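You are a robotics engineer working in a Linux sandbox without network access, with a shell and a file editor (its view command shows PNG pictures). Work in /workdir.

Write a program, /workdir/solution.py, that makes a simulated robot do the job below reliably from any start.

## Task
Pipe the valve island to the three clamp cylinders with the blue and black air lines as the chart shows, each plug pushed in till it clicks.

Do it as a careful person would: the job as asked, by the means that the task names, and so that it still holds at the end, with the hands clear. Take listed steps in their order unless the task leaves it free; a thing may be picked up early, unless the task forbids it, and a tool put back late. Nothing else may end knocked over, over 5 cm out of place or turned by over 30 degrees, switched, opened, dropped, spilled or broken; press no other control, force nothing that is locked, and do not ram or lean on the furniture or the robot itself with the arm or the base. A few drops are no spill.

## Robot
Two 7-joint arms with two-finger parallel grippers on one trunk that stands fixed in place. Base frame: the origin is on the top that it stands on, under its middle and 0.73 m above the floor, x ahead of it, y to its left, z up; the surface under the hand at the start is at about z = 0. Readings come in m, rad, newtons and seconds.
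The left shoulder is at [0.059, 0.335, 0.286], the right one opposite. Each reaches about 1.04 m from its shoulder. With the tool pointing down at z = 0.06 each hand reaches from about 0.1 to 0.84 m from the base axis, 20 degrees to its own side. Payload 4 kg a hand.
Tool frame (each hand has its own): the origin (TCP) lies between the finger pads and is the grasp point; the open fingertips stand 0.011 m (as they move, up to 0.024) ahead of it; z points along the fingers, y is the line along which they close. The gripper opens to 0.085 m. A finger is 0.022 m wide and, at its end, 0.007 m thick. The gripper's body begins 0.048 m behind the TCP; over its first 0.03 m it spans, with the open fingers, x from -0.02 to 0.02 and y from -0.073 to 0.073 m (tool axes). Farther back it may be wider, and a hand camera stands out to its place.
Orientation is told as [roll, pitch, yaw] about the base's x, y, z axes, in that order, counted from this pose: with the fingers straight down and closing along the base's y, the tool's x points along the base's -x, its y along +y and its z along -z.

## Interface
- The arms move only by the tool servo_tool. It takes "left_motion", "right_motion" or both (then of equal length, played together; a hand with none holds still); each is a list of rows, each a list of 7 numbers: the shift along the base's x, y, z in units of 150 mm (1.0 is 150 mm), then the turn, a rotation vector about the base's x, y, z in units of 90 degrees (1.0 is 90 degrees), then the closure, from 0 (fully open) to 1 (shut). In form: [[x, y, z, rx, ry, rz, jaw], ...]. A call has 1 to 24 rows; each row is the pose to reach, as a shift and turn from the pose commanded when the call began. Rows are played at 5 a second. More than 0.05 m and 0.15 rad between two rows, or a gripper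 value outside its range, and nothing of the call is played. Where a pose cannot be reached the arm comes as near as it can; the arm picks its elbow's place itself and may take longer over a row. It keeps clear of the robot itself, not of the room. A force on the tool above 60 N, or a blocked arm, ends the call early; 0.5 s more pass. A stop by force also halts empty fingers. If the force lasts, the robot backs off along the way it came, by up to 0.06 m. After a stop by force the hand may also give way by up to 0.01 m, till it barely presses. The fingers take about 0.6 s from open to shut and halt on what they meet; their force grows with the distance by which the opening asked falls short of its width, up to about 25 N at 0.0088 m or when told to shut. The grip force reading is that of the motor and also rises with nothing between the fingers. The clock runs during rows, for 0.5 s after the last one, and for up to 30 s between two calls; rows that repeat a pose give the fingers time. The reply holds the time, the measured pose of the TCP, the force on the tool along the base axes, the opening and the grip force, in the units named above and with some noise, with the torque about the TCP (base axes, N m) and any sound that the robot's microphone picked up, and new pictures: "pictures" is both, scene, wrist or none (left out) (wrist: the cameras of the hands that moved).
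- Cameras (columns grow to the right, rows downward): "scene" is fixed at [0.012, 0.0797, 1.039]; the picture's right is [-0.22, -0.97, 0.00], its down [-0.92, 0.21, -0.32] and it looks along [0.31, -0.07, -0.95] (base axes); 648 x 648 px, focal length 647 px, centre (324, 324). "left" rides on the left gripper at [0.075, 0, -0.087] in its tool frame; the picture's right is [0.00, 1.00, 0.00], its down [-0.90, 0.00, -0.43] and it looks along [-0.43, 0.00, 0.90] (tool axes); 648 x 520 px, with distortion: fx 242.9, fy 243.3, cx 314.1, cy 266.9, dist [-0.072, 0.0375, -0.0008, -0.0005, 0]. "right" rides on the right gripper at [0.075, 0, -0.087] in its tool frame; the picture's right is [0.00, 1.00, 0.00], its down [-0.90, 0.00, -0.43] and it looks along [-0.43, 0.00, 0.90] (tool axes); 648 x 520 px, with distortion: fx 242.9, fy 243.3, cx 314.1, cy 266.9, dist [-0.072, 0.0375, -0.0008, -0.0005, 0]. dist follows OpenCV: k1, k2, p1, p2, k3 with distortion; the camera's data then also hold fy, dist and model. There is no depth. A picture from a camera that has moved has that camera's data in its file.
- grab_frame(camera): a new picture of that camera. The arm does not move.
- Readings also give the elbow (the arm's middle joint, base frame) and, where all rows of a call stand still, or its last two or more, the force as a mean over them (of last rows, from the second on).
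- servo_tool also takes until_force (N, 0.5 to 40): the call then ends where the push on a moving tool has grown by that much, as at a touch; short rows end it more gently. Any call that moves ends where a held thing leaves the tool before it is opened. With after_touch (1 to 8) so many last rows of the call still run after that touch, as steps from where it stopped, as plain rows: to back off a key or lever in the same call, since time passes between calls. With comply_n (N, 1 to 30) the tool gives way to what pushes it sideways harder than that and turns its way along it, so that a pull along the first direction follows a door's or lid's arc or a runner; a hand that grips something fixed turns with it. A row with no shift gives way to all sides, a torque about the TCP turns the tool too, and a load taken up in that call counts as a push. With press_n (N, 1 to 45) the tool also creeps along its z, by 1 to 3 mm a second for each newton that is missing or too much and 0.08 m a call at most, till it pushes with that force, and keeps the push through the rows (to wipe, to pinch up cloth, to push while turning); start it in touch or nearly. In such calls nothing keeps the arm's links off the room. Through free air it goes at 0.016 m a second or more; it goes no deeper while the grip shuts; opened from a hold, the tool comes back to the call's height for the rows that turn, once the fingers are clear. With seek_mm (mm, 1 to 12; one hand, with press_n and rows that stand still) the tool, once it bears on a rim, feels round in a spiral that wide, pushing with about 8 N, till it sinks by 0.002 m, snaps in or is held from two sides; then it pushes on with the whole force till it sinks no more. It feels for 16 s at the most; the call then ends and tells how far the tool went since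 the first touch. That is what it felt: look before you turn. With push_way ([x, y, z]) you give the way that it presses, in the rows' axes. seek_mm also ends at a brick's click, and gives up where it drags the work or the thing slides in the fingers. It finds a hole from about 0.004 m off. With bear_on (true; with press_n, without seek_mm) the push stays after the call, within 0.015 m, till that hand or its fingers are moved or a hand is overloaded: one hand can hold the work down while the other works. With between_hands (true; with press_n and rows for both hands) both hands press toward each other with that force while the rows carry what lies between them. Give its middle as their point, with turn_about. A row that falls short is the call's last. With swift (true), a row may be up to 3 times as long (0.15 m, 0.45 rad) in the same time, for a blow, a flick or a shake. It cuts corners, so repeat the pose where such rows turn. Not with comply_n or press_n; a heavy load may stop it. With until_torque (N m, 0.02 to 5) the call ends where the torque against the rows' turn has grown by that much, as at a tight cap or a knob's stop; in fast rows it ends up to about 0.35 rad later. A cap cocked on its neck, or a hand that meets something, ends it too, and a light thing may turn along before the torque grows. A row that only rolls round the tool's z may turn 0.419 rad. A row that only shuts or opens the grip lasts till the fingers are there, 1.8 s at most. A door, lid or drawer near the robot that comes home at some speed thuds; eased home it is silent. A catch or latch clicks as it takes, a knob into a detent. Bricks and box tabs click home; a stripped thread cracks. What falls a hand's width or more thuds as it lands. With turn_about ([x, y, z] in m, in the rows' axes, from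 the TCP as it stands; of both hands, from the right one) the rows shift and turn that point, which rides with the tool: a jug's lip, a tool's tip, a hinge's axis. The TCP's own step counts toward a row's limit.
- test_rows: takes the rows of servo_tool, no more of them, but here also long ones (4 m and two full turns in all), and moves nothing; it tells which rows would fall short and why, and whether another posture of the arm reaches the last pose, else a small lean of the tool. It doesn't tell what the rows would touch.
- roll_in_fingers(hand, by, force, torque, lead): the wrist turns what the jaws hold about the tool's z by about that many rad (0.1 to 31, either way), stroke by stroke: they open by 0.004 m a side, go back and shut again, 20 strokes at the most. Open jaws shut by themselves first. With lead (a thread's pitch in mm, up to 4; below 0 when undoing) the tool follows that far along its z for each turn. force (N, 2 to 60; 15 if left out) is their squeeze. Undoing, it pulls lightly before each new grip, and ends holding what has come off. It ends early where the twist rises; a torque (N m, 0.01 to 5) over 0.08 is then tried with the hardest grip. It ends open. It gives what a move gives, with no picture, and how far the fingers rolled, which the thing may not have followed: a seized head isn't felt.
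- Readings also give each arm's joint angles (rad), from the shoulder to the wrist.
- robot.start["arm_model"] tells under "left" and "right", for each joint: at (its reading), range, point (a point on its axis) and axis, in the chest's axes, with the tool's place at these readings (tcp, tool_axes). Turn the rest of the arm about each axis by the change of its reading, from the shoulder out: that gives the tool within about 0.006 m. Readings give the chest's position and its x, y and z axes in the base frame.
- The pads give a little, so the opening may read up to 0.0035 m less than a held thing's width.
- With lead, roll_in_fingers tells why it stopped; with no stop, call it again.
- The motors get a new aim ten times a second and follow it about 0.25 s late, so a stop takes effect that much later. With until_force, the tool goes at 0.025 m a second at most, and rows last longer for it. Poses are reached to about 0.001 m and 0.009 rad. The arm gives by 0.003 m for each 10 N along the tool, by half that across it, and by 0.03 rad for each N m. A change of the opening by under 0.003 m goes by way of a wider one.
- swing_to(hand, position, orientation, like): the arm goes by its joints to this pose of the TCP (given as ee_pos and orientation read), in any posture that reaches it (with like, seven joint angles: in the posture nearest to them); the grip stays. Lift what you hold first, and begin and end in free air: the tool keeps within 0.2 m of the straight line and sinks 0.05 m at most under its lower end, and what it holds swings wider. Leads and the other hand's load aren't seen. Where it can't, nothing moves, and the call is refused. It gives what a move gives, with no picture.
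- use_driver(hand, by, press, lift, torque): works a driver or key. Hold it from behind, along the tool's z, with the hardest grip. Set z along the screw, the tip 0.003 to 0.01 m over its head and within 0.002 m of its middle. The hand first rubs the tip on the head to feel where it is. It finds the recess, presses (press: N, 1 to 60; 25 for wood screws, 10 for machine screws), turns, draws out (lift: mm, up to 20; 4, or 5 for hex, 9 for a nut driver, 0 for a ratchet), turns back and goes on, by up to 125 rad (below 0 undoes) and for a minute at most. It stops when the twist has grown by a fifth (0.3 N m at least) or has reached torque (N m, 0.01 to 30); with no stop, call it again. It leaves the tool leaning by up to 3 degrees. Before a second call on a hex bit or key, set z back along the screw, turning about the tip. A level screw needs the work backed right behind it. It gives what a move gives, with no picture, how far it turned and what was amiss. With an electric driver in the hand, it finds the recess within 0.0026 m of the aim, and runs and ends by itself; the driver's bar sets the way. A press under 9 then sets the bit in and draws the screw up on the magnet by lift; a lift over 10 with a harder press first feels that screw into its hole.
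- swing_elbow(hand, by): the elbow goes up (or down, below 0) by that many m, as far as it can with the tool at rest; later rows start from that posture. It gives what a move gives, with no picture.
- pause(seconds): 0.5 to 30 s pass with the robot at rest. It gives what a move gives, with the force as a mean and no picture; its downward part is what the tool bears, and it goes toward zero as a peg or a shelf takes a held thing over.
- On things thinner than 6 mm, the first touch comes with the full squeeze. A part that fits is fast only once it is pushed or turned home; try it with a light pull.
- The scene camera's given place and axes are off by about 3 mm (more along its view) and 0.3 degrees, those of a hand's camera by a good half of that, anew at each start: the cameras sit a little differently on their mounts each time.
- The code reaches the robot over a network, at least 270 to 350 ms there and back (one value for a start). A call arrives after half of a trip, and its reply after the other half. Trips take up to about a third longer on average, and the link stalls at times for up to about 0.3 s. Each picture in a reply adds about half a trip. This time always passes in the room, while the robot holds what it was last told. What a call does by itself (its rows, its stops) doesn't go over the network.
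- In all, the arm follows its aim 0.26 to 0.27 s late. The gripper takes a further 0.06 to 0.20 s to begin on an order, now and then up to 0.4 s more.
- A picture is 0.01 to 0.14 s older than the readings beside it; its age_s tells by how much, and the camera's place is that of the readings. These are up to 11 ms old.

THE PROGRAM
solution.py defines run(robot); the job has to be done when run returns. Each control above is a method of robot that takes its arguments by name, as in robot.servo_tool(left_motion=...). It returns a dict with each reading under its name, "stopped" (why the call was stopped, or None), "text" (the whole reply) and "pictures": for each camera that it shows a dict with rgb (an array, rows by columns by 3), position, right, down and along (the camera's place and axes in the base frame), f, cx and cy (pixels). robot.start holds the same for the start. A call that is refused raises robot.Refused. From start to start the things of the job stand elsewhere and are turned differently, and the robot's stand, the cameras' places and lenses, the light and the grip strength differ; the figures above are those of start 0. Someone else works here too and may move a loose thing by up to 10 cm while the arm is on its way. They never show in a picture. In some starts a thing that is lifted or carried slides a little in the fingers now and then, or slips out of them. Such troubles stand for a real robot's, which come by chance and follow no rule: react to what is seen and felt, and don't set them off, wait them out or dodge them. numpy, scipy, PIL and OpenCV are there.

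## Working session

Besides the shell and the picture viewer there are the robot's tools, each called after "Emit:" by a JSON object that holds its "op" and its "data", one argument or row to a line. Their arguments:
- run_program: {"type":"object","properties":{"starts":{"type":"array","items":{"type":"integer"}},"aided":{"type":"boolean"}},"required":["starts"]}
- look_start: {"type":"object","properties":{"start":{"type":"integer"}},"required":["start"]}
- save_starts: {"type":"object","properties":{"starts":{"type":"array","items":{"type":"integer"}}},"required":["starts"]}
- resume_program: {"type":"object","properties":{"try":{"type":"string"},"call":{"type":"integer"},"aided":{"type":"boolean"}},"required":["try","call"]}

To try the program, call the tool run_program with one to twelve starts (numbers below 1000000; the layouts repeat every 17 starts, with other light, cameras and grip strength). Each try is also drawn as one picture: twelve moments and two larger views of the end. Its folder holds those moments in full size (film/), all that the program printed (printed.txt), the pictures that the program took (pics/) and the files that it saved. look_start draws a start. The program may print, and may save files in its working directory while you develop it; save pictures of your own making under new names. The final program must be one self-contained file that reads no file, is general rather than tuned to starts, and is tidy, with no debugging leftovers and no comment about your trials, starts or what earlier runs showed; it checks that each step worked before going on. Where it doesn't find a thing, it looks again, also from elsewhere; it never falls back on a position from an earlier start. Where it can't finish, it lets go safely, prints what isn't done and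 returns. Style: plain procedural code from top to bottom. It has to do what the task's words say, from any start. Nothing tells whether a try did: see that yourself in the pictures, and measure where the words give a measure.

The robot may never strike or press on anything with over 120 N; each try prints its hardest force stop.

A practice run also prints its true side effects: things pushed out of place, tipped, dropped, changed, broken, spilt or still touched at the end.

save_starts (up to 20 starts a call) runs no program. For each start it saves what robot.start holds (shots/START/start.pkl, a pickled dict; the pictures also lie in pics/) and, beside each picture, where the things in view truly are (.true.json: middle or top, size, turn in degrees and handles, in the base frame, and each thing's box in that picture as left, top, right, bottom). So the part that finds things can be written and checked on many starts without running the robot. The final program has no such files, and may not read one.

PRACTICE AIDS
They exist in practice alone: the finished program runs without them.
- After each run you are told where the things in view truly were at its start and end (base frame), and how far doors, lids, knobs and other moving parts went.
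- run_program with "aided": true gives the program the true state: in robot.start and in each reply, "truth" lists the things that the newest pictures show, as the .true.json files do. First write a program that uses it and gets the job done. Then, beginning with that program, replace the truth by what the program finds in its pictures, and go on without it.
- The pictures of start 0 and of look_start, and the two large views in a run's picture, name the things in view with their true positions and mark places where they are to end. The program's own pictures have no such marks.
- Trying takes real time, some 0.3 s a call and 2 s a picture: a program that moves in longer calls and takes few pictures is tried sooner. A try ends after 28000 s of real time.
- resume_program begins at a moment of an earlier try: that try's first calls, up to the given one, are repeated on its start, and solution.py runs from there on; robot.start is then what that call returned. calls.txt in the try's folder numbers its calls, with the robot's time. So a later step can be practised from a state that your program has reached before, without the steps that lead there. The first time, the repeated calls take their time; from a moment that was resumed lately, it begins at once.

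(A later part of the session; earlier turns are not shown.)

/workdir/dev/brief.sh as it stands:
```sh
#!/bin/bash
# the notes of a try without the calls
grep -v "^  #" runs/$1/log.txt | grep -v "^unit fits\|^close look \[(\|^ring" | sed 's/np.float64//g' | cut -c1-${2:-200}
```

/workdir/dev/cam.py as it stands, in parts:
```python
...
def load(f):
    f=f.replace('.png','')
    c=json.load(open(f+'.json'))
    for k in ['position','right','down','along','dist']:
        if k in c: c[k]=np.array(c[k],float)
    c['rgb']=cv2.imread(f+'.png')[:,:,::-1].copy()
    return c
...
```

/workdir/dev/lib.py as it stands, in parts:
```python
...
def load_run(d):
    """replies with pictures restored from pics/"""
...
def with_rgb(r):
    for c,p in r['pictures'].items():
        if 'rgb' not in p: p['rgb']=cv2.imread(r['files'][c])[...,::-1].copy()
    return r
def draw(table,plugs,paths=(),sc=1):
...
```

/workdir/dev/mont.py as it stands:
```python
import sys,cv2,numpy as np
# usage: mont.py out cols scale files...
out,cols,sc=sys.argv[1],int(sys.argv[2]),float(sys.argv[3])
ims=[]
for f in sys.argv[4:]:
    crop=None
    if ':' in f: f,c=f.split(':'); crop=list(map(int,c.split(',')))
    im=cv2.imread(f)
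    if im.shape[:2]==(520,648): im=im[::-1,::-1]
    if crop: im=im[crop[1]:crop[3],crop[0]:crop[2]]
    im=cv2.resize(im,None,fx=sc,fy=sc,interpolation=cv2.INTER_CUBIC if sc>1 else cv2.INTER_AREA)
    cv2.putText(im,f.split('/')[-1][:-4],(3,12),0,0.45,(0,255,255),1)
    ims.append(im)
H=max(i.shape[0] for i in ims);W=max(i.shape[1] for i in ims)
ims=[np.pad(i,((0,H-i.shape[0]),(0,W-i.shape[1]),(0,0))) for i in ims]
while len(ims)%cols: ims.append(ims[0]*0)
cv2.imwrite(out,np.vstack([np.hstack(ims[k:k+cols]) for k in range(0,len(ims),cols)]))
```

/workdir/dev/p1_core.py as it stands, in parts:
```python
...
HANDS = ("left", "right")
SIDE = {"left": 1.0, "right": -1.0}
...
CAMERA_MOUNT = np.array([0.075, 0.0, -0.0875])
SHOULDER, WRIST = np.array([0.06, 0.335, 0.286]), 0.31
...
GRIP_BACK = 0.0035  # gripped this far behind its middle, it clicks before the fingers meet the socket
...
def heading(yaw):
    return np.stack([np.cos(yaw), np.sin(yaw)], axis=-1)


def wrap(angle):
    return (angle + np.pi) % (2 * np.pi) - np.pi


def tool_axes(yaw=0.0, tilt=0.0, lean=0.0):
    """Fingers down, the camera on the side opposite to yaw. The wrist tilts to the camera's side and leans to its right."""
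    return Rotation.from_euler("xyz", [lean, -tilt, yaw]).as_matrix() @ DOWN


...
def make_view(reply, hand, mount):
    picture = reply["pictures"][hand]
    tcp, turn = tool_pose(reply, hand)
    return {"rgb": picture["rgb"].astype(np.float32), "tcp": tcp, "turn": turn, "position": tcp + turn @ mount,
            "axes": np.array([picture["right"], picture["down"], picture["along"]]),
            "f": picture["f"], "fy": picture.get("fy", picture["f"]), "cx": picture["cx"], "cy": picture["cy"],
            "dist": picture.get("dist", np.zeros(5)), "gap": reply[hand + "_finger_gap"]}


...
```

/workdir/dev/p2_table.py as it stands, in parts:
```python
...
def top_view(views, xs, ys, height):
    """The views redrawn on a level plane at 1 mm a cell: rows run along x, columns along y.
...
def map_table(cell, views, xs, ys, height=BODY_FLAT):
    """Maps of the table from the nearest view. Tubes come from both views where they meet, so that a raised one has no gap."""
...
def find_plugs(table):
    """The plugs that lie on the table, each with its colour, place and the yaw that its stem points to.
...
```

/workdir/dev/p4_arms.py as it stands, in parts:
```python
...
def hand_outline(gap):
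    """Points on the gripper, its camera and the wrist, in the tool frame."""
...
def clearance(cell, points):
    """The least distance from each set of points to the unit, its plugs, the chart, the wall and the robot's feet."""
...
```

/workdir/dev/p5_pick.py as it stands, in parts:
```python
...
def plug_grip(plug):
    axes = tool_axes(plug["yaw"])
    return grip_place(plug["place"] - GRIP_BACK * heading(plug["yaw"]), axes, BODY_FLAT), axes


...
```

```bash
cd /workdir; for s in 0 1 3 7; do d=runs/017_start$s; echo $s $(stat -c %y $d/map00.png | cut -c12-19) $(stat -c %y $d/log.txt | cut -c12-19); done; dev/brief.sh 017_start1 170; echo; dev/brief.sh 017_start7 170
```

```text
0 19:57:10 20:10:15
1 19:57:10 20:15:23
3 19:57:20 20:03:38
7 19:57:18 20:16:04
bearings [0.4743, -0.1733] 0.5251 True [[-1.9, 0.8, 1.7], [-1.6, 0.2, 2.3]]
first end [(-2.95, '3', [0.442, 0.235], 0.4, np.False_, -17, -31), (-2.95, 'A OUT', [0.423, -0.289], 0.45, np.False_, -17, -31), (-2.66, 'A OUT', [0.466, -0.211], 0.45, n
drag right 0.42 [0.4209, -0.1987, 0.0254] to [0.33, -0.3487, 0.0254]
=== round 0 socket 3 --
first end [(-2.66, '3', [0.289, 0.28], 0.43, np.False_, -18, -59), (-2.48, '3', [0.466, -0.21], 0.44, np.False_, -15, -19), (-2.44, '3', [0.428, 0.078], 0.41, np.False_, 
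drag left 0.05 [0.3279, 0.2232, 0.0254] to [0.305, 0.1632, 0.0254]
=== round 1 socket 3 --
first end [(-2.69, 'A OUT', [0.467, -0.24], 0.45, np.False_, -12, -28), (-2.69, '3', [0.291, 0.244], 0.35, np.False_, -12, -20), (-2.44, '3', [0.428, 0.077], 0.4, np.Fals
drag right 0.14 [0.4253, -0.0849, 0.0274] to [0.255, -0.1149, 0.0274]
=== round 2 socket A OUT --
first end [(-2.44, '3', [0.428, 0.077], 0.4, np.False_, -7, -11), (-2.23, 'A OUT', [0.335, -0.44], 0.38, np.True_, -7, -12), (-1.97, 'B IN', [0.365, -0.346], 0.37, np.Tru
drag left 0.04 [0.4167, 0.0188, 0.0254] to [0.305, 0.0188, 0.0254]
=== round 3 socket 3 --
first end [(-1.98, 'A OUT', [0.334, -0.437], 0.37, np.True_, -8, -10), (-1.95, 'B IN', [0.365, -0.346], 0.37, np.True_, -12, -15), (-1.93, '6', [0.332, 0.349], 0.38, np.T
depth [-11.6747, -0.214, -0.7] True
=== round 4 socket A OUT OK
second end A OUT 3 calm False False [(0.72, [0.345, 0.09], 0.27, np.True_, np.False_, -22), (1.11, [0.235, -0.076], 0.3, np.True_, np.False_, -37), (1.11, [0.235, -0.076]
depth [-25.1747, -0.3465, -0.4] False
seek depth [-12.3747, 0.4535, 0.7] True
=== round 5 socket 3 OK
first end [(-2.02, 'B IN', [0.365, -0.345], 0.35, np.True_, -11, -47), (-1.93, '6', [0.331, 0.348], 0.38, np.True_, -8, -33), (-1.92, '5', [0.221, 0.287], 0.49, np.False_
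depth [-13.7747, 0.4016, 0.4] True
=== round 6 socket B IN OK
second end B IN 6 calm False True [(1.12, [0.332, 0.156], 0.24, np.True_, False, -70), (1.63, [0.332, 0.156], 0.24, np.True_, False, -18), (1.93, [0.248, -0.026], 0.24, n
taut 0.4624 True
depth [-15.5747, -2.5493, 0.9] False
home depth [-14.6747, -2.6493, -0.7] False
home depth [-13.3747, -1.2493, -0.1] False
=== round 7 socket 6 --
second end B IN 6 calm False True [(0.21, [0.359, 0.122], 0.33, np.True_, False, -32), (0.21, [0.359, 0.122], 0.33, np.True_, False, -95), (2.27, [0.325, -0.178], 0.28, n
taut 0.4591 True
depth [-19.0747, 0.2552, -0.4] False
home depth [-21.5747, 0.4552, -0.2] False
=== round 8 socket 6 --
second end B IN 6 calm False True [(0.55, [0.46, 0.028], 0.38, np.False_, False, -30), (1.64, [0.329, 0.066], 0.21, np.True_, False, -39), (2.32, [0.325, -0.178], 0.28, n
drag left 0.05 [0.4254, 0.0757, 0.0254] to [0.28, 0.0157, 0.0254]
=== round 9 socket 6 --
second end B IN 6 calm False True [(1.83, [0.351, 0.012], 0.24, np.True_, False, -26), (2.13, [0.325, -0.178], 0.29, np.True_, False, -14), (2.38, [0.383, -0.117], 0.21, 
taut 0.4633 True
depth [-17.8747, -3.3616, 0.3] False
home depth [-21.4747, 0.0384, 0.4] False
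=== round 10 socket 6 --
second end B IN 6 calm False True [(0.99, [0.468, 0.01], 0.33, np.False_, False, -26), (1.11, [0.318, 0.003], 0.25, np.True_, False, -42), (1.21, [0.318, -0.017], 0.24, n
drag left 0.04 [0.4374, 0.0526, 0.0254] to [0.305, 0.0226, 0.0254]
=== round 11 socket 6 --
second end B IN 6 calm False True [(1.95, [0.36, 0.031], 0.22, np.True_, False, -30), (1.95, [0.36, 0.031], 0.22, np.True_, False, -56), (2.08, [0.325, -0.178], 0.29, np.
taut 0.4582 True
depth [-17.2747, -2.8401, -1.3] False
home depth [-19.8747, 3.3599, 1.3] False
=== round 12 socket 6 --
second end B IN 6 calm False True [(0.87, [0.325, 0.034], 0.27, np.True_, False, -42), (0.87, [0.325, 0.034], 0.27, np.True_, False, -52), (0.91, [0.32, 0.012], 0.27, np.

bearings [0.426, -0.1735] 0.5224 True [[-1.4, 1.6, 0.7], [-1.5, -0.6, -1.5]]
first end [(-2.34, 'A OUT', [0.386, -0.365], 0.45, np.True_, -14, -23), (-2.33, '3', [0.377, 0.222], 0.42, np.False_, -8, -23), (-2.33, 'A OUT', [0.307, -0.272], 0.39, np
depth [-14.7606, 0.2022, 0.2] True
=== round 0 socket A OUT OK
second end A OUT 3 calm False True [(1.12, [0.393, 0.158], 0.35, np.False_, False, -95), (1.72, [0.393, 0.158], 0.35, np.False_, False, -15), (2.09, [0.301, -0.053], 0.22
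drag left 0.07 [0.3723, 0.2447, 0.0254] to [0.23, 0.1247, 0.0254]
=== round 1 socket 3 --
second end A OUT 3 calm False True [(1.62, [0.396, 0.159], 0.4, np.False_, False, -24), (1.62, [0.217, 0.112], 0.39, np.True_, False, -5), (1.89, [0.311, -0.39], 0.38, np
drag right 0.26 [0.376, -0.1018, 0.0254] to [0.205, -0.1018, 0.0254]
=== round 2 socket 3 --
second end A OUT 3 calm False True [(1.0, [0.371, 0.087], 0.43, np.True_, False, -8), (1.55, [0.265, -0.174], 0.31, np.True_, False, -26), (1.61, [0.216, 0.112], 0.4, np.
depth [-13.3606, -0.2258, -0.1] True
=== round 3 socket 3 OK
first end [(-2.07, '6', [0.359, 0.313], 0.38, np.True_, -7, -45), (-1.97, 'B IN', [0.322, -0.211], 0.34, np.True_, -6, -57), (-1.58, '6', [0.201, 0.344], 0.4, np.False_, 
depth [-15.0606, 0.2549, -0.0] True
=== round 4 socket 6 OK
second end 6 B IN calm False True [(0.79, [0.326, -0.263], 0.34, np.True_, False, -16), (1.03, [0.258, -0.004], 0.32, np.True_, False, -31), (1.03, [0.258, -0.004], 0.32,
taut 0.5032 True
depth [-32.3606, -0.3441, -2.5] False
seek depth [-24.8606, 0.4559, -4.5] False
=== round 5 socket B IN --
second end 6 B IN calm False True [(0.78, [0.331, -0.22], 0.44, np.True_, False, -15), (1.83, [0.248, -0.024], 0.26, np.True_, False, -34), (1.83, [0.248, -0.024], 0.26, 
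taut 0.5077 True
depth [-14.9606, 0.2851, -0.4] True
=== round 6 socket B IN OK
first end [(-1.58, '1', [0.201, 0.344], 0.39, np.False_, -12, -84), (-1.54, '5', [0.217, 0.112], 0.47, np.True_, -4, -79), (-1.53, 'C OUT', [0.311, -0.393], 0.38, np.True
drag left 0.06 [0.2041, 0.2596, 0.0277] to [0.33, 0.1396, 0.0277]
=== round 7 socket 1 --
first end [(-1.73, 'A IN', [0.214, -0.207], 0.39, np.False_, -7, -119), (-1.53, 'C OUT', [0.312, -0.394], 0.38, np.True_, -14, -71), (-1.29, '1', [0.295, 0.247], 0.29, np
drag left 0.04 [0.1989, -0.15, 0.0254] to [0.355, -0.15, 0.0254]
=== round 8 socket A IN --
first end [(-2.1, '1', [0.292, 0.249], 0.4, np.False_, -11, -18), (-2.07, 'A IN', [0.378, -0.202], 0.37, np.False_, -12, -50), (-1.84, '1', [0.35, -0.154], 0.34, np.True_
drag left 0.04 [0.3046, 0.1909, 0.0254] to [0.305, 0.1309, 0.0254]
=== round 9 socket 1 --
first end [(-1.95, 'A IN', [0.376, -0.2], 0.42, np.False_, -9, -77), (-1.69, 'C OUT', [0.314, -0.404], 0.37, np.True_, -8, -75), (-1.63, '1', [0.307, 0.222], 0.37, np.Tru
drag right 0.04 [0.3431, -0.1524, 0.0254] to [0.305, -0.1224, 0.0254]
=== round 10 socket A IN --
first end [(-1.69, 'C OUT', [0.314, -0.403], 0.35, np.True_, -10, -45), (-1.45, '1', [0.307, 0.222], 0.38, np.True_, -9, -17), (-1.35, 'A IN', [0.301, -0.131], 0.33, np.T
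=== round 11 socket C OUT --
first end [(-1.46, '1', [0.307, 0.222], 0.37, np.True_, -9, -18), (-1.19, 'C OUT', [0.314, -0.403], 0.39, np.True_, -9, -44), (-1.17, '5', [0.143, 0.289], 0.51, np.False_
depth [-13.9606, 0.4574, -1.3] True
=== round 12 socket 1 OK
second end 1 A IN calm False True [(0.0, [0.332, -0.175], 0.43, np.True_, False, -18), (0.52, [0.279, -0.111], 0.31, np.True_, False, -49), (1.49, [0.247, -0.059], 0.25, 
taut 0.5096 True
depth [-12.7606, -0.0554, -1.7] True
=== round 13 socket A IN OK
first end [(-1.8, 'C OUT', [0.315, -0.409], 0.39, np.True_, -15, -86), (-1.66, '4', [0.304, 0.098], 0.34, np.True_, -9, -41), (-1.17, '5', [0.143, 0.289], 0.51, np.False_
=== round 14 socket C OUT --
first end [(-1.64, '4', [0.303, 0.098], 0.33, np.True_, -10, -41), (-1.3, 'C OUT', [0.315, -0.41], 0.39, np.True_, -16, -86), (-1.17, '5', [0.143, 0.289], 0.51, np.False_
=== round 15 socket 4 --
first end [(-1.4, '4', [0.286, 0.053], 0.31, np.True_, -16, -74), (-1.35, '4', [0.286, 0.053], 0.31, np.True_, -38, -42), (-1.3, 'C OUT', [0.315, -0.41], 0.39, np.True_, 
=== round 16 socket 4 --
first end [(-1.3, 'C OUT', [0.315, -0.41], 0.38, np.True_, -18, -42), (-1.19, '4', [0.292, 0.069], 0.32, np.True_, -34, -37), (-1.17, '5', [0.143, 0.289], 0.51, np.False_
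=== round 17 socket C OUT --
first end [(-1.27, '4', [0.292, 0.07], 0.33, np.True_, -34, -38), (-1.17, '5', [0.143, 0.289], 0.52, np.False_, -4, -68), (-1.15, '4', [0.292, 0.07], 0.33, np.True_, -11,
=== round 18 socket 4 --
first end [(-1.17, '5', [0.143, 0.288], 0.51, np.False_, -5, -68), (-1.02, 'C OUT', [0.129, -0.238], 0.53, np.False_, -6, -113), (-1.0, 'C IN', [0.281, -0.098], 0.29, np.
drag left 0.04 [0.1443, 0.2237, 0.0277] to [0.305, 0.1337, 0.0277]
=== round 19 socket 5 --
first end [(-1.62, 'C OUT', [0.128, -0.254], 0.53, np.False_, -12, -56), (-1.29, '5', [0.272, 0.195], 0.44, np.True_, -11, -49), (-0.9, 'C IN', [0.28, -0.098], 0.28, np.T
```

```bash
cd /workdir; P=runs/017_start0; python3 dev/mont.py v/a.png 2 0.85 $(for n in 00 01 02 03 04 06 07 13; do echo $P/map$n.png:100,0,1100,500; done)
```

```text
(no output)
```

View /workdir/v/a.png

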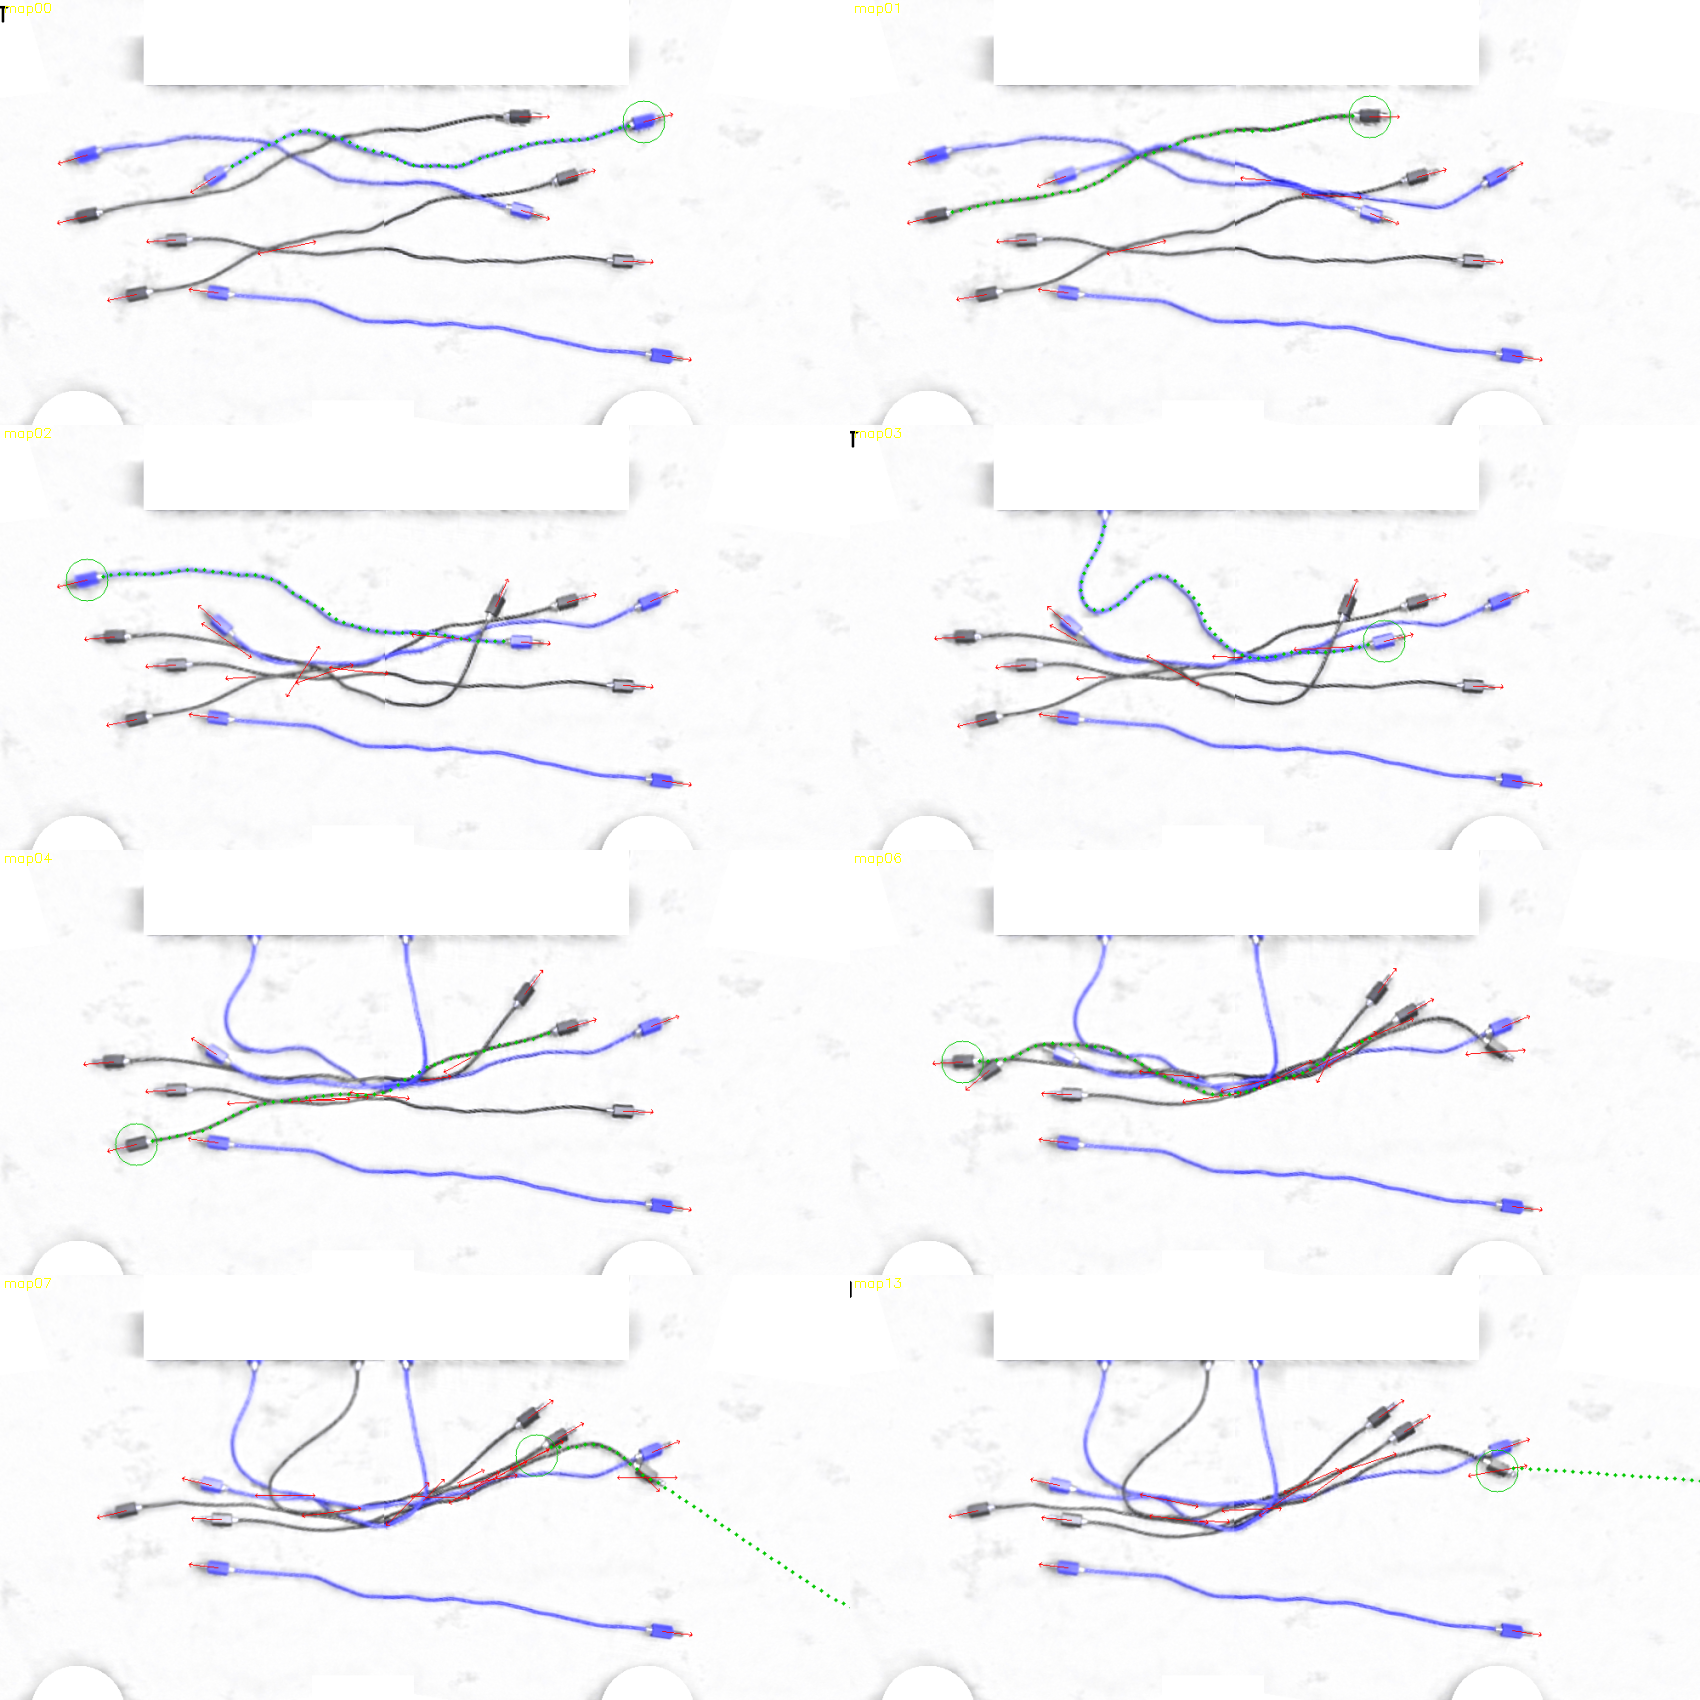

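```bash
cd /workdir; P=runs/017_start1; Q=runs/017_start7; python3 dev/mont.py v/a.png 2 0.8 $(for n in 00 04 07 08; do echo $P/map$n.png:100,0,1150,500; done; for n in 00 04 07 11 14 20; do echo $Q/map$n.png:100,0,1150,450; done)
```

```text
(no output)
```

View /workdir/v/a.png

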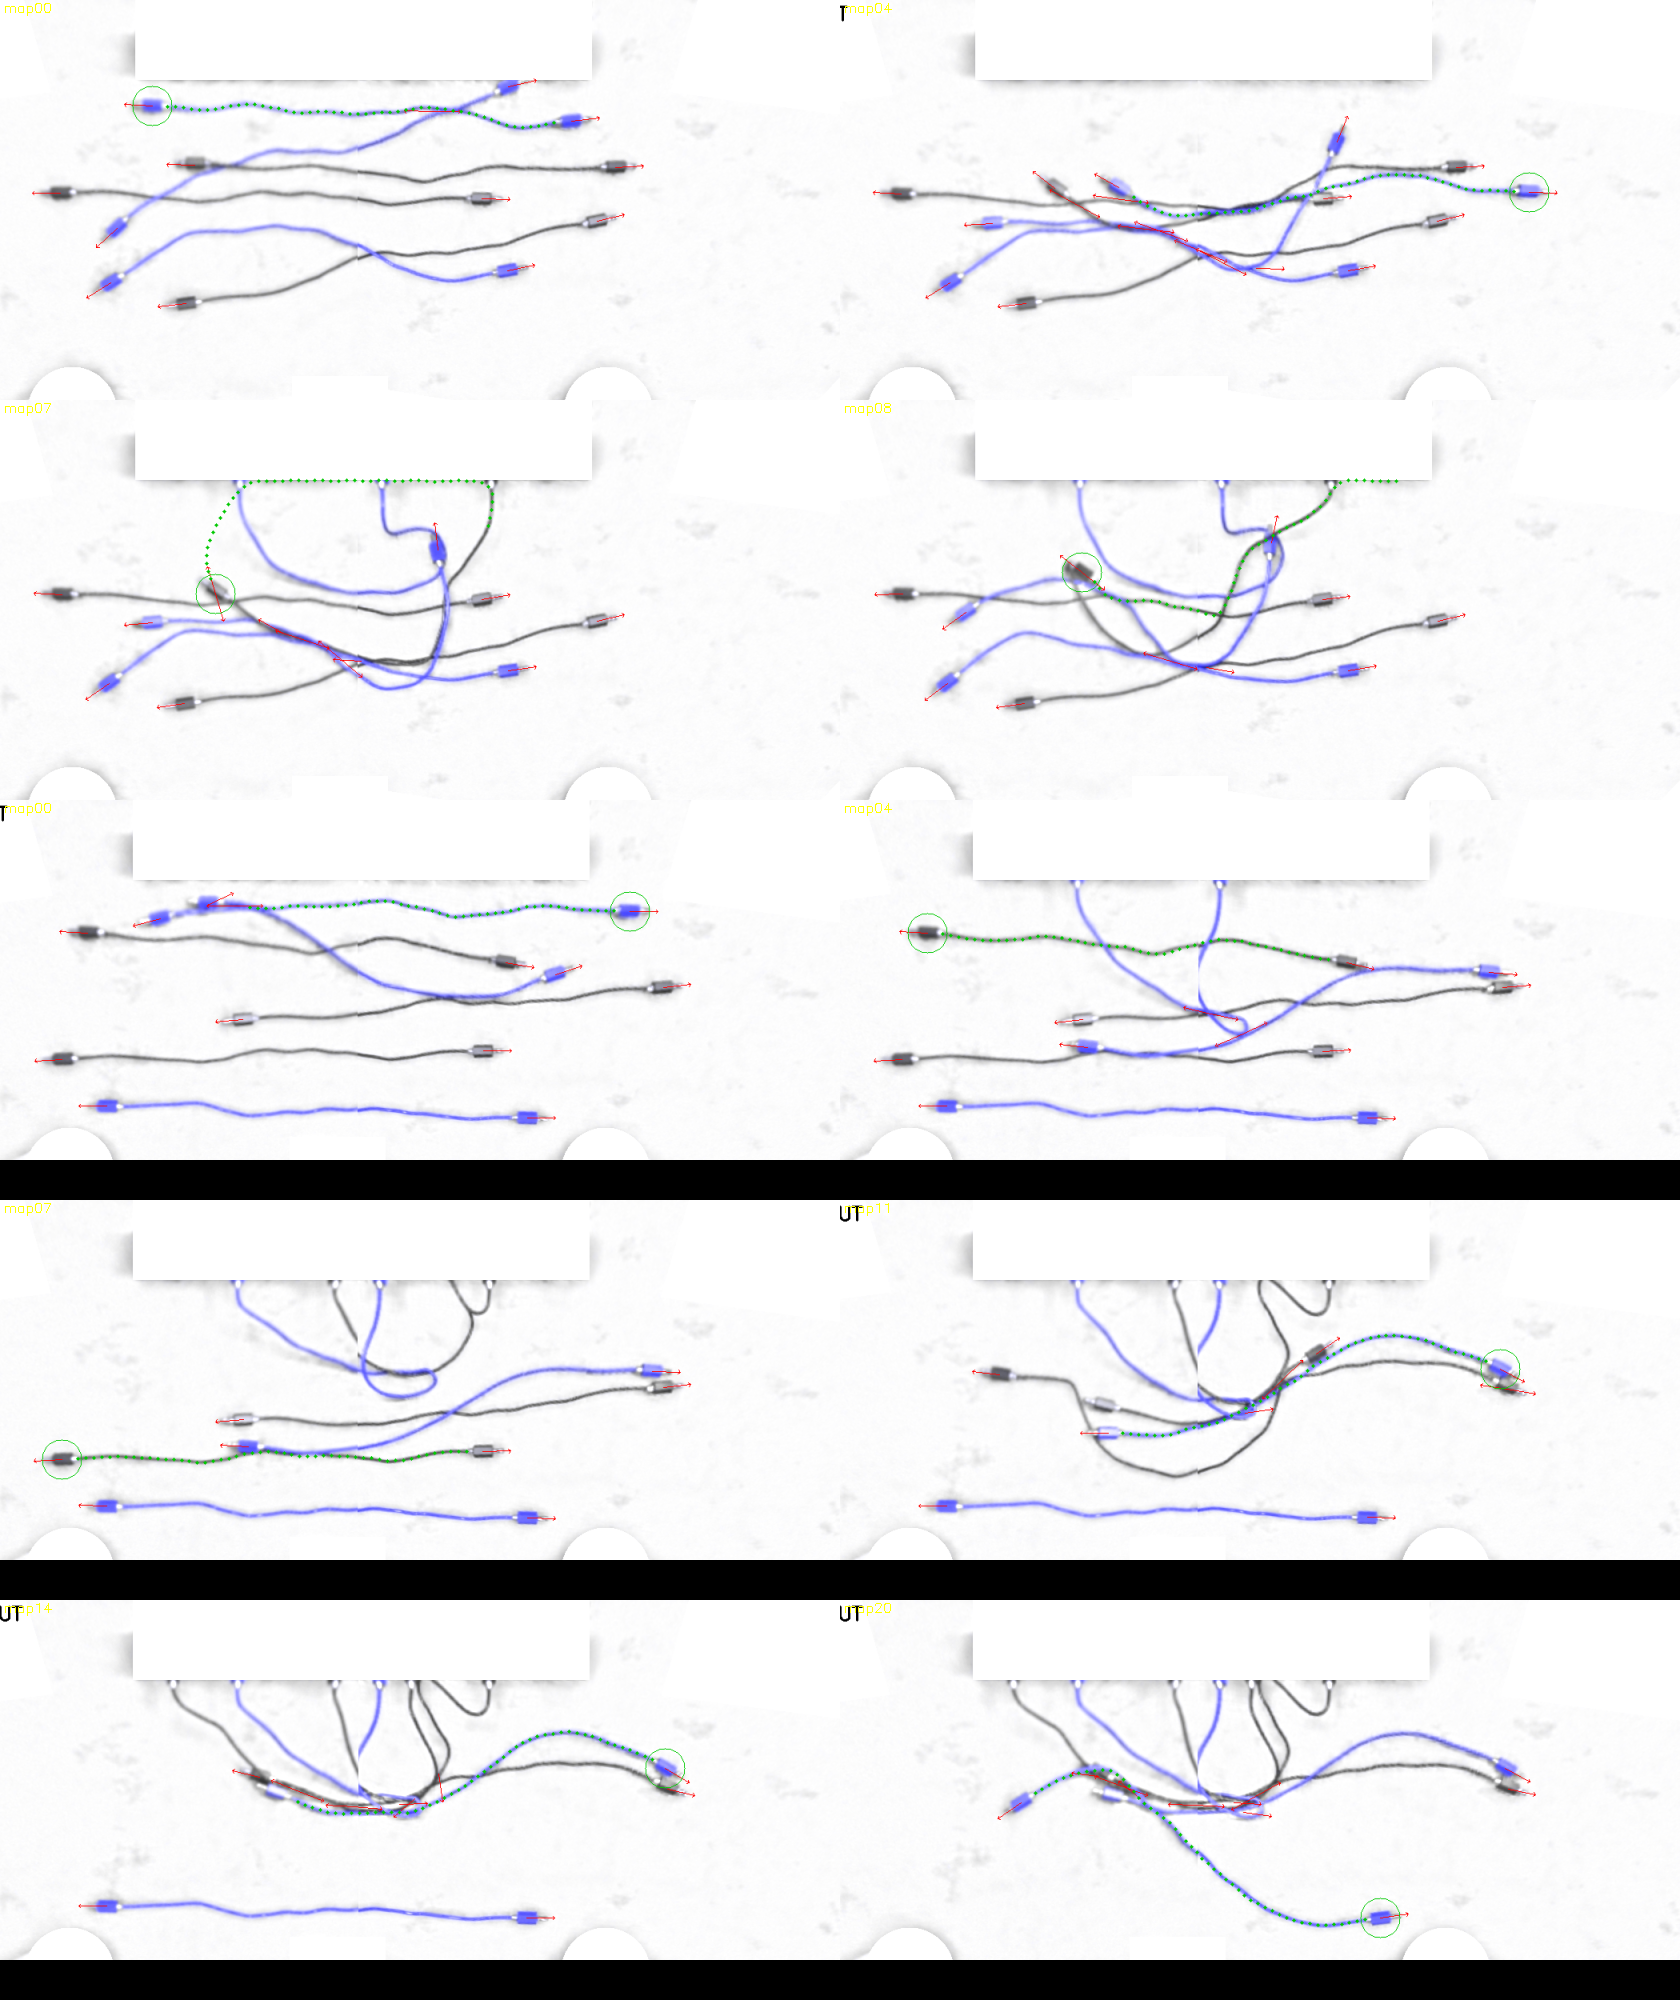

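```bash
cd /workdir; cat > dev/ev4.py <<'EOF'
exec(open('/workdir/dev/lib.py').read())
def layout(k):
    st=pickle.load(open(f'/workdir/shots/{k}/start.pkl','rb'))
    plugs=[]
    for f in glob.glob(f'/workdir/shots/{k}/pics/*.true.json'):
        for t in json.load(open(f))['things']:
            if 'plug' in t['name'] and all(np.linalg.norm(np.array(t['centre'][:2])-p['c'])>0.003 for p in plugs):
                yaw=wrap(np.radians(t['yaw']+90)); c=np.array(t['centre'][:2])
                plugs.append(dict(c=c,yaw=yaw,colour=t['name'].split()[0],place=c-0.0065*heading(yaw)))
    X=0.426 if k in (6,7,8,11) else 0.476
    Y={4:-.073,3:-.123,6:-.123,11:-.123,15:-.123,2:-.223,8:-.223,12:-.223,14:-.273}.get(k,-.173)
    cell={'now':st,'arms':st['arm_model'],'unit':np.array([X,Y]),'wall':Y+0.7,'plugged':set()}
    return cell,plugs
if __name__=='__main__':
    cell,_=layout(0); print(np.round(cell['arms']['left']['range'],2))
    for k in range(17):
        cell,plugs=layout(k)
        X,Y=cell['unit']
        out=[]
        for p in sorted(plugs,key=lambda p:-p['place'][0]):
            hand='left' if p['yaw']>0 else 'right'
            pl,ax=plug_grip(p)
            span=np.linalg.norm(pl-WRIST*ax[:,2]-SHOULDER*(1,SIDE[hand],1)); cl=clearance(cell,pl+hand_outline(0.024)@ax.T)
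            if cl<0.003: out.append('U%s(d%d,y%d,a%d)'%(hand[0],(X-p['place'][0])*1000,(p['place'][1]-Y)*1000,np.degrees(p['yaw'])))
            elif span<0.26: out.append('S%s%d'%(hand[0],span*1000))
        print(k,len(plugs),' '.join(out))
EOF
python3 dev/ev4.py
```

```text
[[-3.05  3.05]
 [-2.2   2.2 ]
 [-3.05  3.05]
 [ 0.03  2.53]
 [-3.05  3.05]
 [-2.04  2.04]
 [-3.05  3.05]]
0 10 Ur(d37,y-13,a-90) Sr215 Sl245 Sl192 Ur(d320,y-178,a-98)
1 10 Ur(d8,y-37,a-63) Sr244 Sl244 Sr224 Sl178 Sl205
2 10 Ur(d31,y-19,a-89) Sr257 Sl232 Sr240 Sl232 Ur(d298,y-139,a-93)
3 10 Ur(d21,y-57,a-90) Sl253 Sl219 Sl169 Sr177 Sl170 Sr202
4 10 Ur(d20,y-12,a-90) Ul(d21,y282,a77) Sl251 Sl205 Sr258
5 10 Ul(d32,y276,a111) Sl248 Sr225 Sl195 Sr197 Sr182
6 10 Ul(d34,y350,a91) Sl250 Sl227 Sl160 Sr221 Ul(d268,y460,a86) Sr173
7 10 Ul(d27,y336,a90) Sr245 Sr223 Sl149 Ul(d284,y462,a88) Ur(d297,y-64,a-91)
8 10 Ur(d16,y2,a-81) Sr247 Sr189 Sl209 Sr151 Sl189 Ur(d267,y-59,a-99)
9 10 Sr164 Sl219 Ur(d301,y-175,a-93)
10 10 Ul(d26,y430,a81) Sl255 Sr226 Sr171 Sl139
11 10 Sr258 Sl249 Sr211 Sl143 Ur(d256,y-198,a-91) Ul(d266,y386,a101) Sr240 Ul(d292,y298,a63)
12 10 Ul(d22,y315,a81) Sr231 Sr144 Sl171
13 10 Sr259 Sr221 Sl232 Sr158 Ul(d327,y439,a94)
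14 10 Ul(d11,y367,a90) Sr254 Sr152
15 10 Sl235 Sr245 Sl169 Sr167
16 10 Ul(d14,y379,a68) Ur(d25,y-54,a-85) Sr181 Sl183 Sr136 Ul(d313,y505,a95)
```

```bash
cd /workdir; sed -i 's|    return Rotation.from_euler("xyz", \[lean, -tilt, yaw\]).as_matrix() @ DOWN|    return Rotation.from_euler("yxz", [-tilt, lean, yaw]).as_matrix() @ DOWN|' dev/p1_core.py; cat > dev/ev5.py <<'EOF'
__name__='x'
exec(open('/workdir/dev/ev4.py').read())
ALL={}
ims=[]
for k in range(17):
    cell,truth=layout(k)
    d=glob.glob(f'/workdir/runs/008_start{k}')+glob.glob(f'/workdir/runs/017_start{k}')
    if d:
        reps=load_run(d[0]); r=with_rgb([r for r in reps if len(r['pictures'])==2][1])
    else: r=cell['now']
    views=[make_view(r,h,CAMERA_MOUNT) for h in HANDS]
    X,Y=cell['unit']
    table=map_table(cell,views,(0.07,X+0.1),(Y-0.5,Y+0.7))
    found=[p for p in find_plugs(table) if p['colour']=='blue' and p['fit']>0.28 and all(np.linalg.norm(p['place']-t['place'])>0.012 for t in truth)]
    found=[p for p in found if (p['yaw']>0)==(p['place'][1]>Y+0.13)]
    found=[max([p for p in found if (p['yaw']>0)==s],key=lambda p:p['fit'],default=None) for s in (True,False)]
    ALL[k]=truth+[p for p in found if p]
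    print(k,len(ALL[k]),end='; ')
    im=draw(table,ALL[k])[60:460,60:1160].copy(); cv2.putText(im,str(k),(5,30),0,1.2,(0,0,0),2)
    ims.append(cv2.resize(im,None,fx=.58,fy=.58,interpolation=cv2.INTER_AREA))
pickle.dump(ALL,open('/workdir/dev/all_plugs.pkl','wb'))
H=max(i.shape[0] for i in ims); ims=[np.pad(i,((0,H-i.shape[0]),(0,0),(0,0))) for i in ims]+[ims[0]*0]
cv2.imwrite('/workdir/v/a.png',np.vstack([np.hstack(ims[k:k+3]) for k in range(0,18,3)]))
EOF
python3 dev/ev5.py
```

```text
0 12; 1 12; 2 12; 3 12; 4 12; 5 12; 6 12; 7 12; 8 12; 9 12; 10 12; 11 12; 12 12; 13 12; 14 12; 15 12; 16 12; 
```

View /workdir/v/a.png

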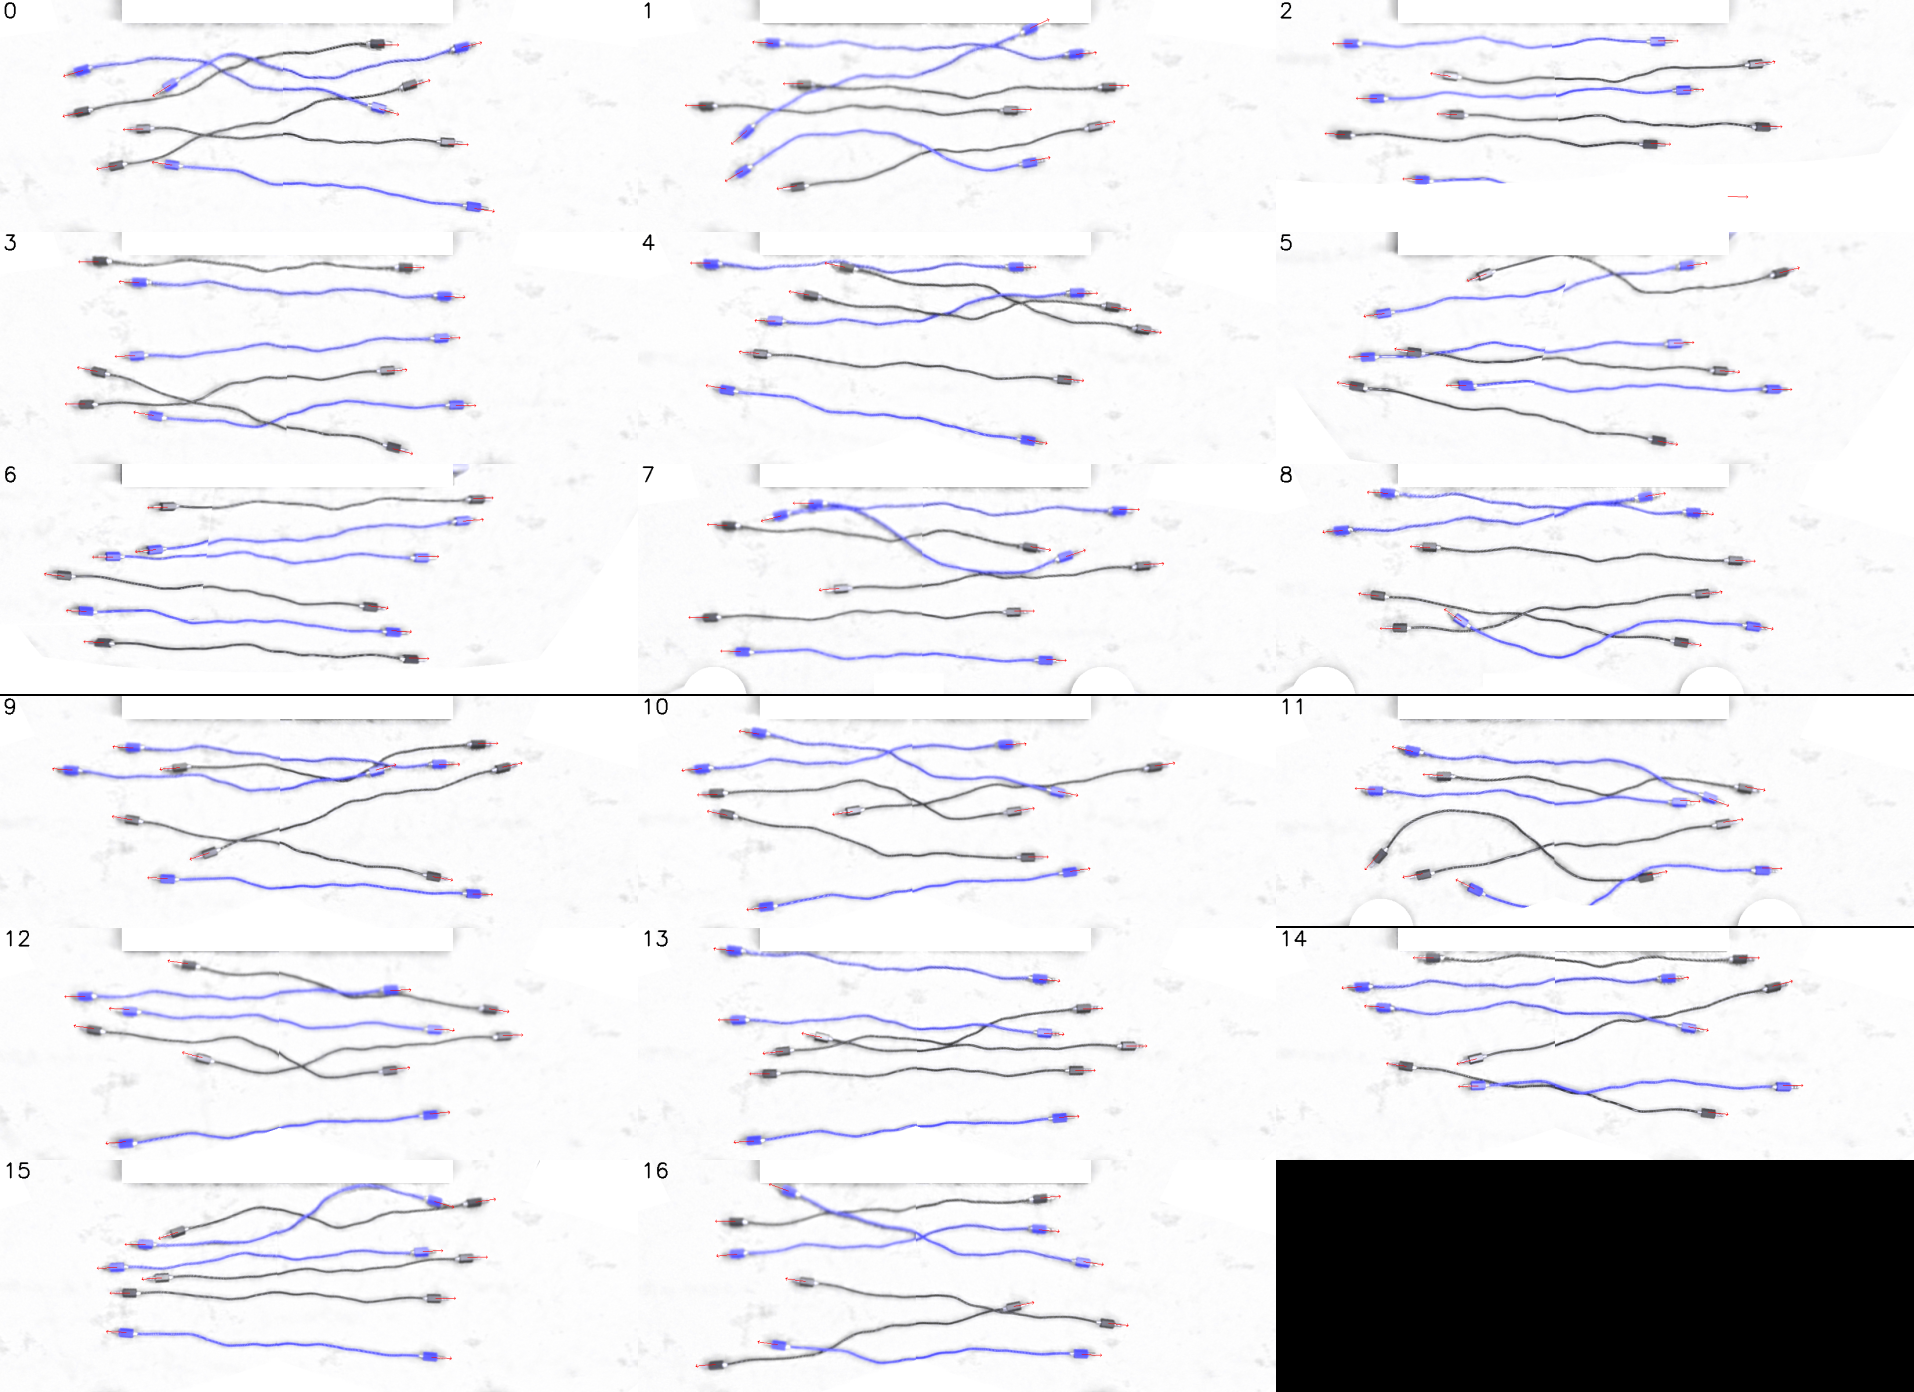

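```bash
cd /workdir; cat > dev/ev6.py <<'EOF'
__name__='x'
exec(open('/workdir/dev/ev4.py').read())
ALL=pickle.load(open('/workdir/dev/all_plugs.pkl','rb'))
opts=sorted(itertools.product(range(-40,46,5),range(-35,36,5)),key=lambda o: (o[0] if o[0]>0 else -1.3*o[0])+2.5*abs(o[1]))
for k in range(17):
    cell,_=layout(k); X,Y=cell['unit']; out=[]
    for p in sorted(ALL[k],key=lambda p:-p['place'][0]):
        hand='left' if p['yaw']>0 else 'right'
        res='NONE'
        for t,l in opts:
            ax=tool_axes(p['yaw'],np.radians(t),np.radians(l))
            pl=np.r_[p['place']-GRIP_BACK*heading(p['yaw']),0.007]-ax@(-0.016*np.sin(np.radians(t))*0,0,0.017)
            pts=pl+hand_outline(0.022)@ax.T
            span=np.linalg.norm(pl-WRIST*ax[:,2]-SHOULDER*(1,SIDE[hand],1))
            if span>0.252 and clearance(cell,pts)>0.002 and pts[-6:,2].min()>0.02:
                res='%d/%d'%(t,l*SIDE[hand]); break
        if res!='0/0': out.append(('U' if p['place'][0]>X-0.07 else 'S')+hand[0]+res+('(d%d)'%((X-p['place'][0])*1000) if p['place'][0]>X-0.07 else ''))
    print(k,' '.join(out))
EOF
python3 dev/ev6.py
```

```text
0 Ur0/-15(d37) Ur-5/0(d42) Sr20/0 Sl5/0 Sl20/0 Sr35/15
1 UrNONE(d8) Ul0/-15(d34) Sr0/5 Sl5/0 Sr10/0 Sl20/0 Sl15/0
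2 Ur0/-15(d31) Sl0/5 Sr5/0 Sl5/0 Sr-40/0
3 Ur0/-20(d21) Ul0/-5(d47) Sl-5/5 Sl-5/15 Sr25/0 Sl30/0 Sr10/0
4 Ur-5/-20(d20) Ul5/-20(d21) Sl-5/0 Sl-15/0
5 Ur0/-25(d18) Ul-5/-15(d32) Sl5/0 Sr0/5 Sl-5/10 Sr-5/10 Sr15/0
6 Ul0/-15(d34) Sl5/0 Sl0/5 Sl0/20 Sr10/0 Sl0/30 Sr20/0
7 Ul0/-20(d27) Ul0/-5(d49) Sr-5/0 Sr10/0 Sl0/20 Sl35/5 Sr30/0
8 UrNONE(d16) Ur0/-10(d44) Sr0/5 Sr35/0 Sl20/0 Sr-30/0 Sl15/0 Sr35/0
9 Ul0/-5(d49) Sr25/0 Sl10/0 Sr0/25
10 Ul-10/0(d26) Ur0/-10(d44) Sr10/0 Sr30/0 Sl25/0
11 Sl-5/0 Sr20/0 Sl25/0 Sr35/10 Sl30/0 Sr5/0 Sl5/15
12 Ul0/-20(d22) Sr0/5 Sr10/20 Sl20/0
13 Ur0/-5(d48) Sr5/5 Sl10/0 Sr30/0 Sl30/0
14 UlNONE(d11) Ur0/-5(d47) Sr-35/0
15 Ur-30/0(d32) Sl0/5 Sr5/0 Sl35/0 Sr20/0
16 Ul0/-30(d14) Ur0/-20(d25) Sr35/0 Sl20/0 Sr35/0 Sl35/15
```

```bash
cd /workdir; cat > dev/ev7.py <<'EOF'
exec(open('/workdir/dev/lib.py').read())
def truth_plugs(r):
    out=[]
    for t in r.get('truth') or []:
        if 'plug' in t['name']:
            yaw=wrap(np.radians(t['yaw']+90)); c=np.array(t['centre'])
            out.append(dict(yaw=yaw,colour=t['name'].split()[0],place=c[:2]-0.0065*heading(yaw),z=c[2],tilt=t.get('tilt')))
    return out
def surveys(d):
    reps=load_run(d); bycall={r['call']:r for r in reps}
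    for f in sorted(glob.glob(d+'/cell*.pkl')):
        cell=pickle.load(open(f,'rb')); yield int(f[-6:-4]),cell,with_rgb(bycall[cell['call']]),[r for r in reps if r['call']>cell['call']][:1]
if __name__=='__main__':
    rows=[]
    for d,ns in (('017_start1',(7,8,10)),('017_start0',(7,13)),('017_start7',(11,15,0))):
        for n,cell,r,nxt in surveys('/workdir/runs/'+d):
            if n not in ns or not nxt: continue
            r2=with_rgb(nxt[0]); h=list(r2['pictures'])[0]
            v2=make_view(r2,h,cell['mount'][h]); c=v2['tcp'][:2]
            v=make_view(r,h,cell['mount'][h])
            ims=[top_view([w],(c[0]-0.05,c[0]+0.05),(c[1]-0.06,c[1]+0.06),0.007)[2][0][0][:100,:120] for w in (v,v2)]
            rows.append(np.hstack([cv2.resize(i[::-1,::-1,::-1],None,fx=3.5,fy=3.5,interpolation=cv2.INTER_CUBIC) for i in ims]))
    while len(rows)%2: rows.append(rows[0]*0)
    cv2.imwrite('/workdir/v/a.png',np.vstack([np.hstack(rows[k:k+2]) for k in range(0,len(rows),2)]))
EOF
python3 dev/ev7.py
```

```text
[ WARN:0@1.335] global loadsave.cpp:1063 imwrite_ Unsupported depth image for selected encoder is fallbacked to CV_8U.
```

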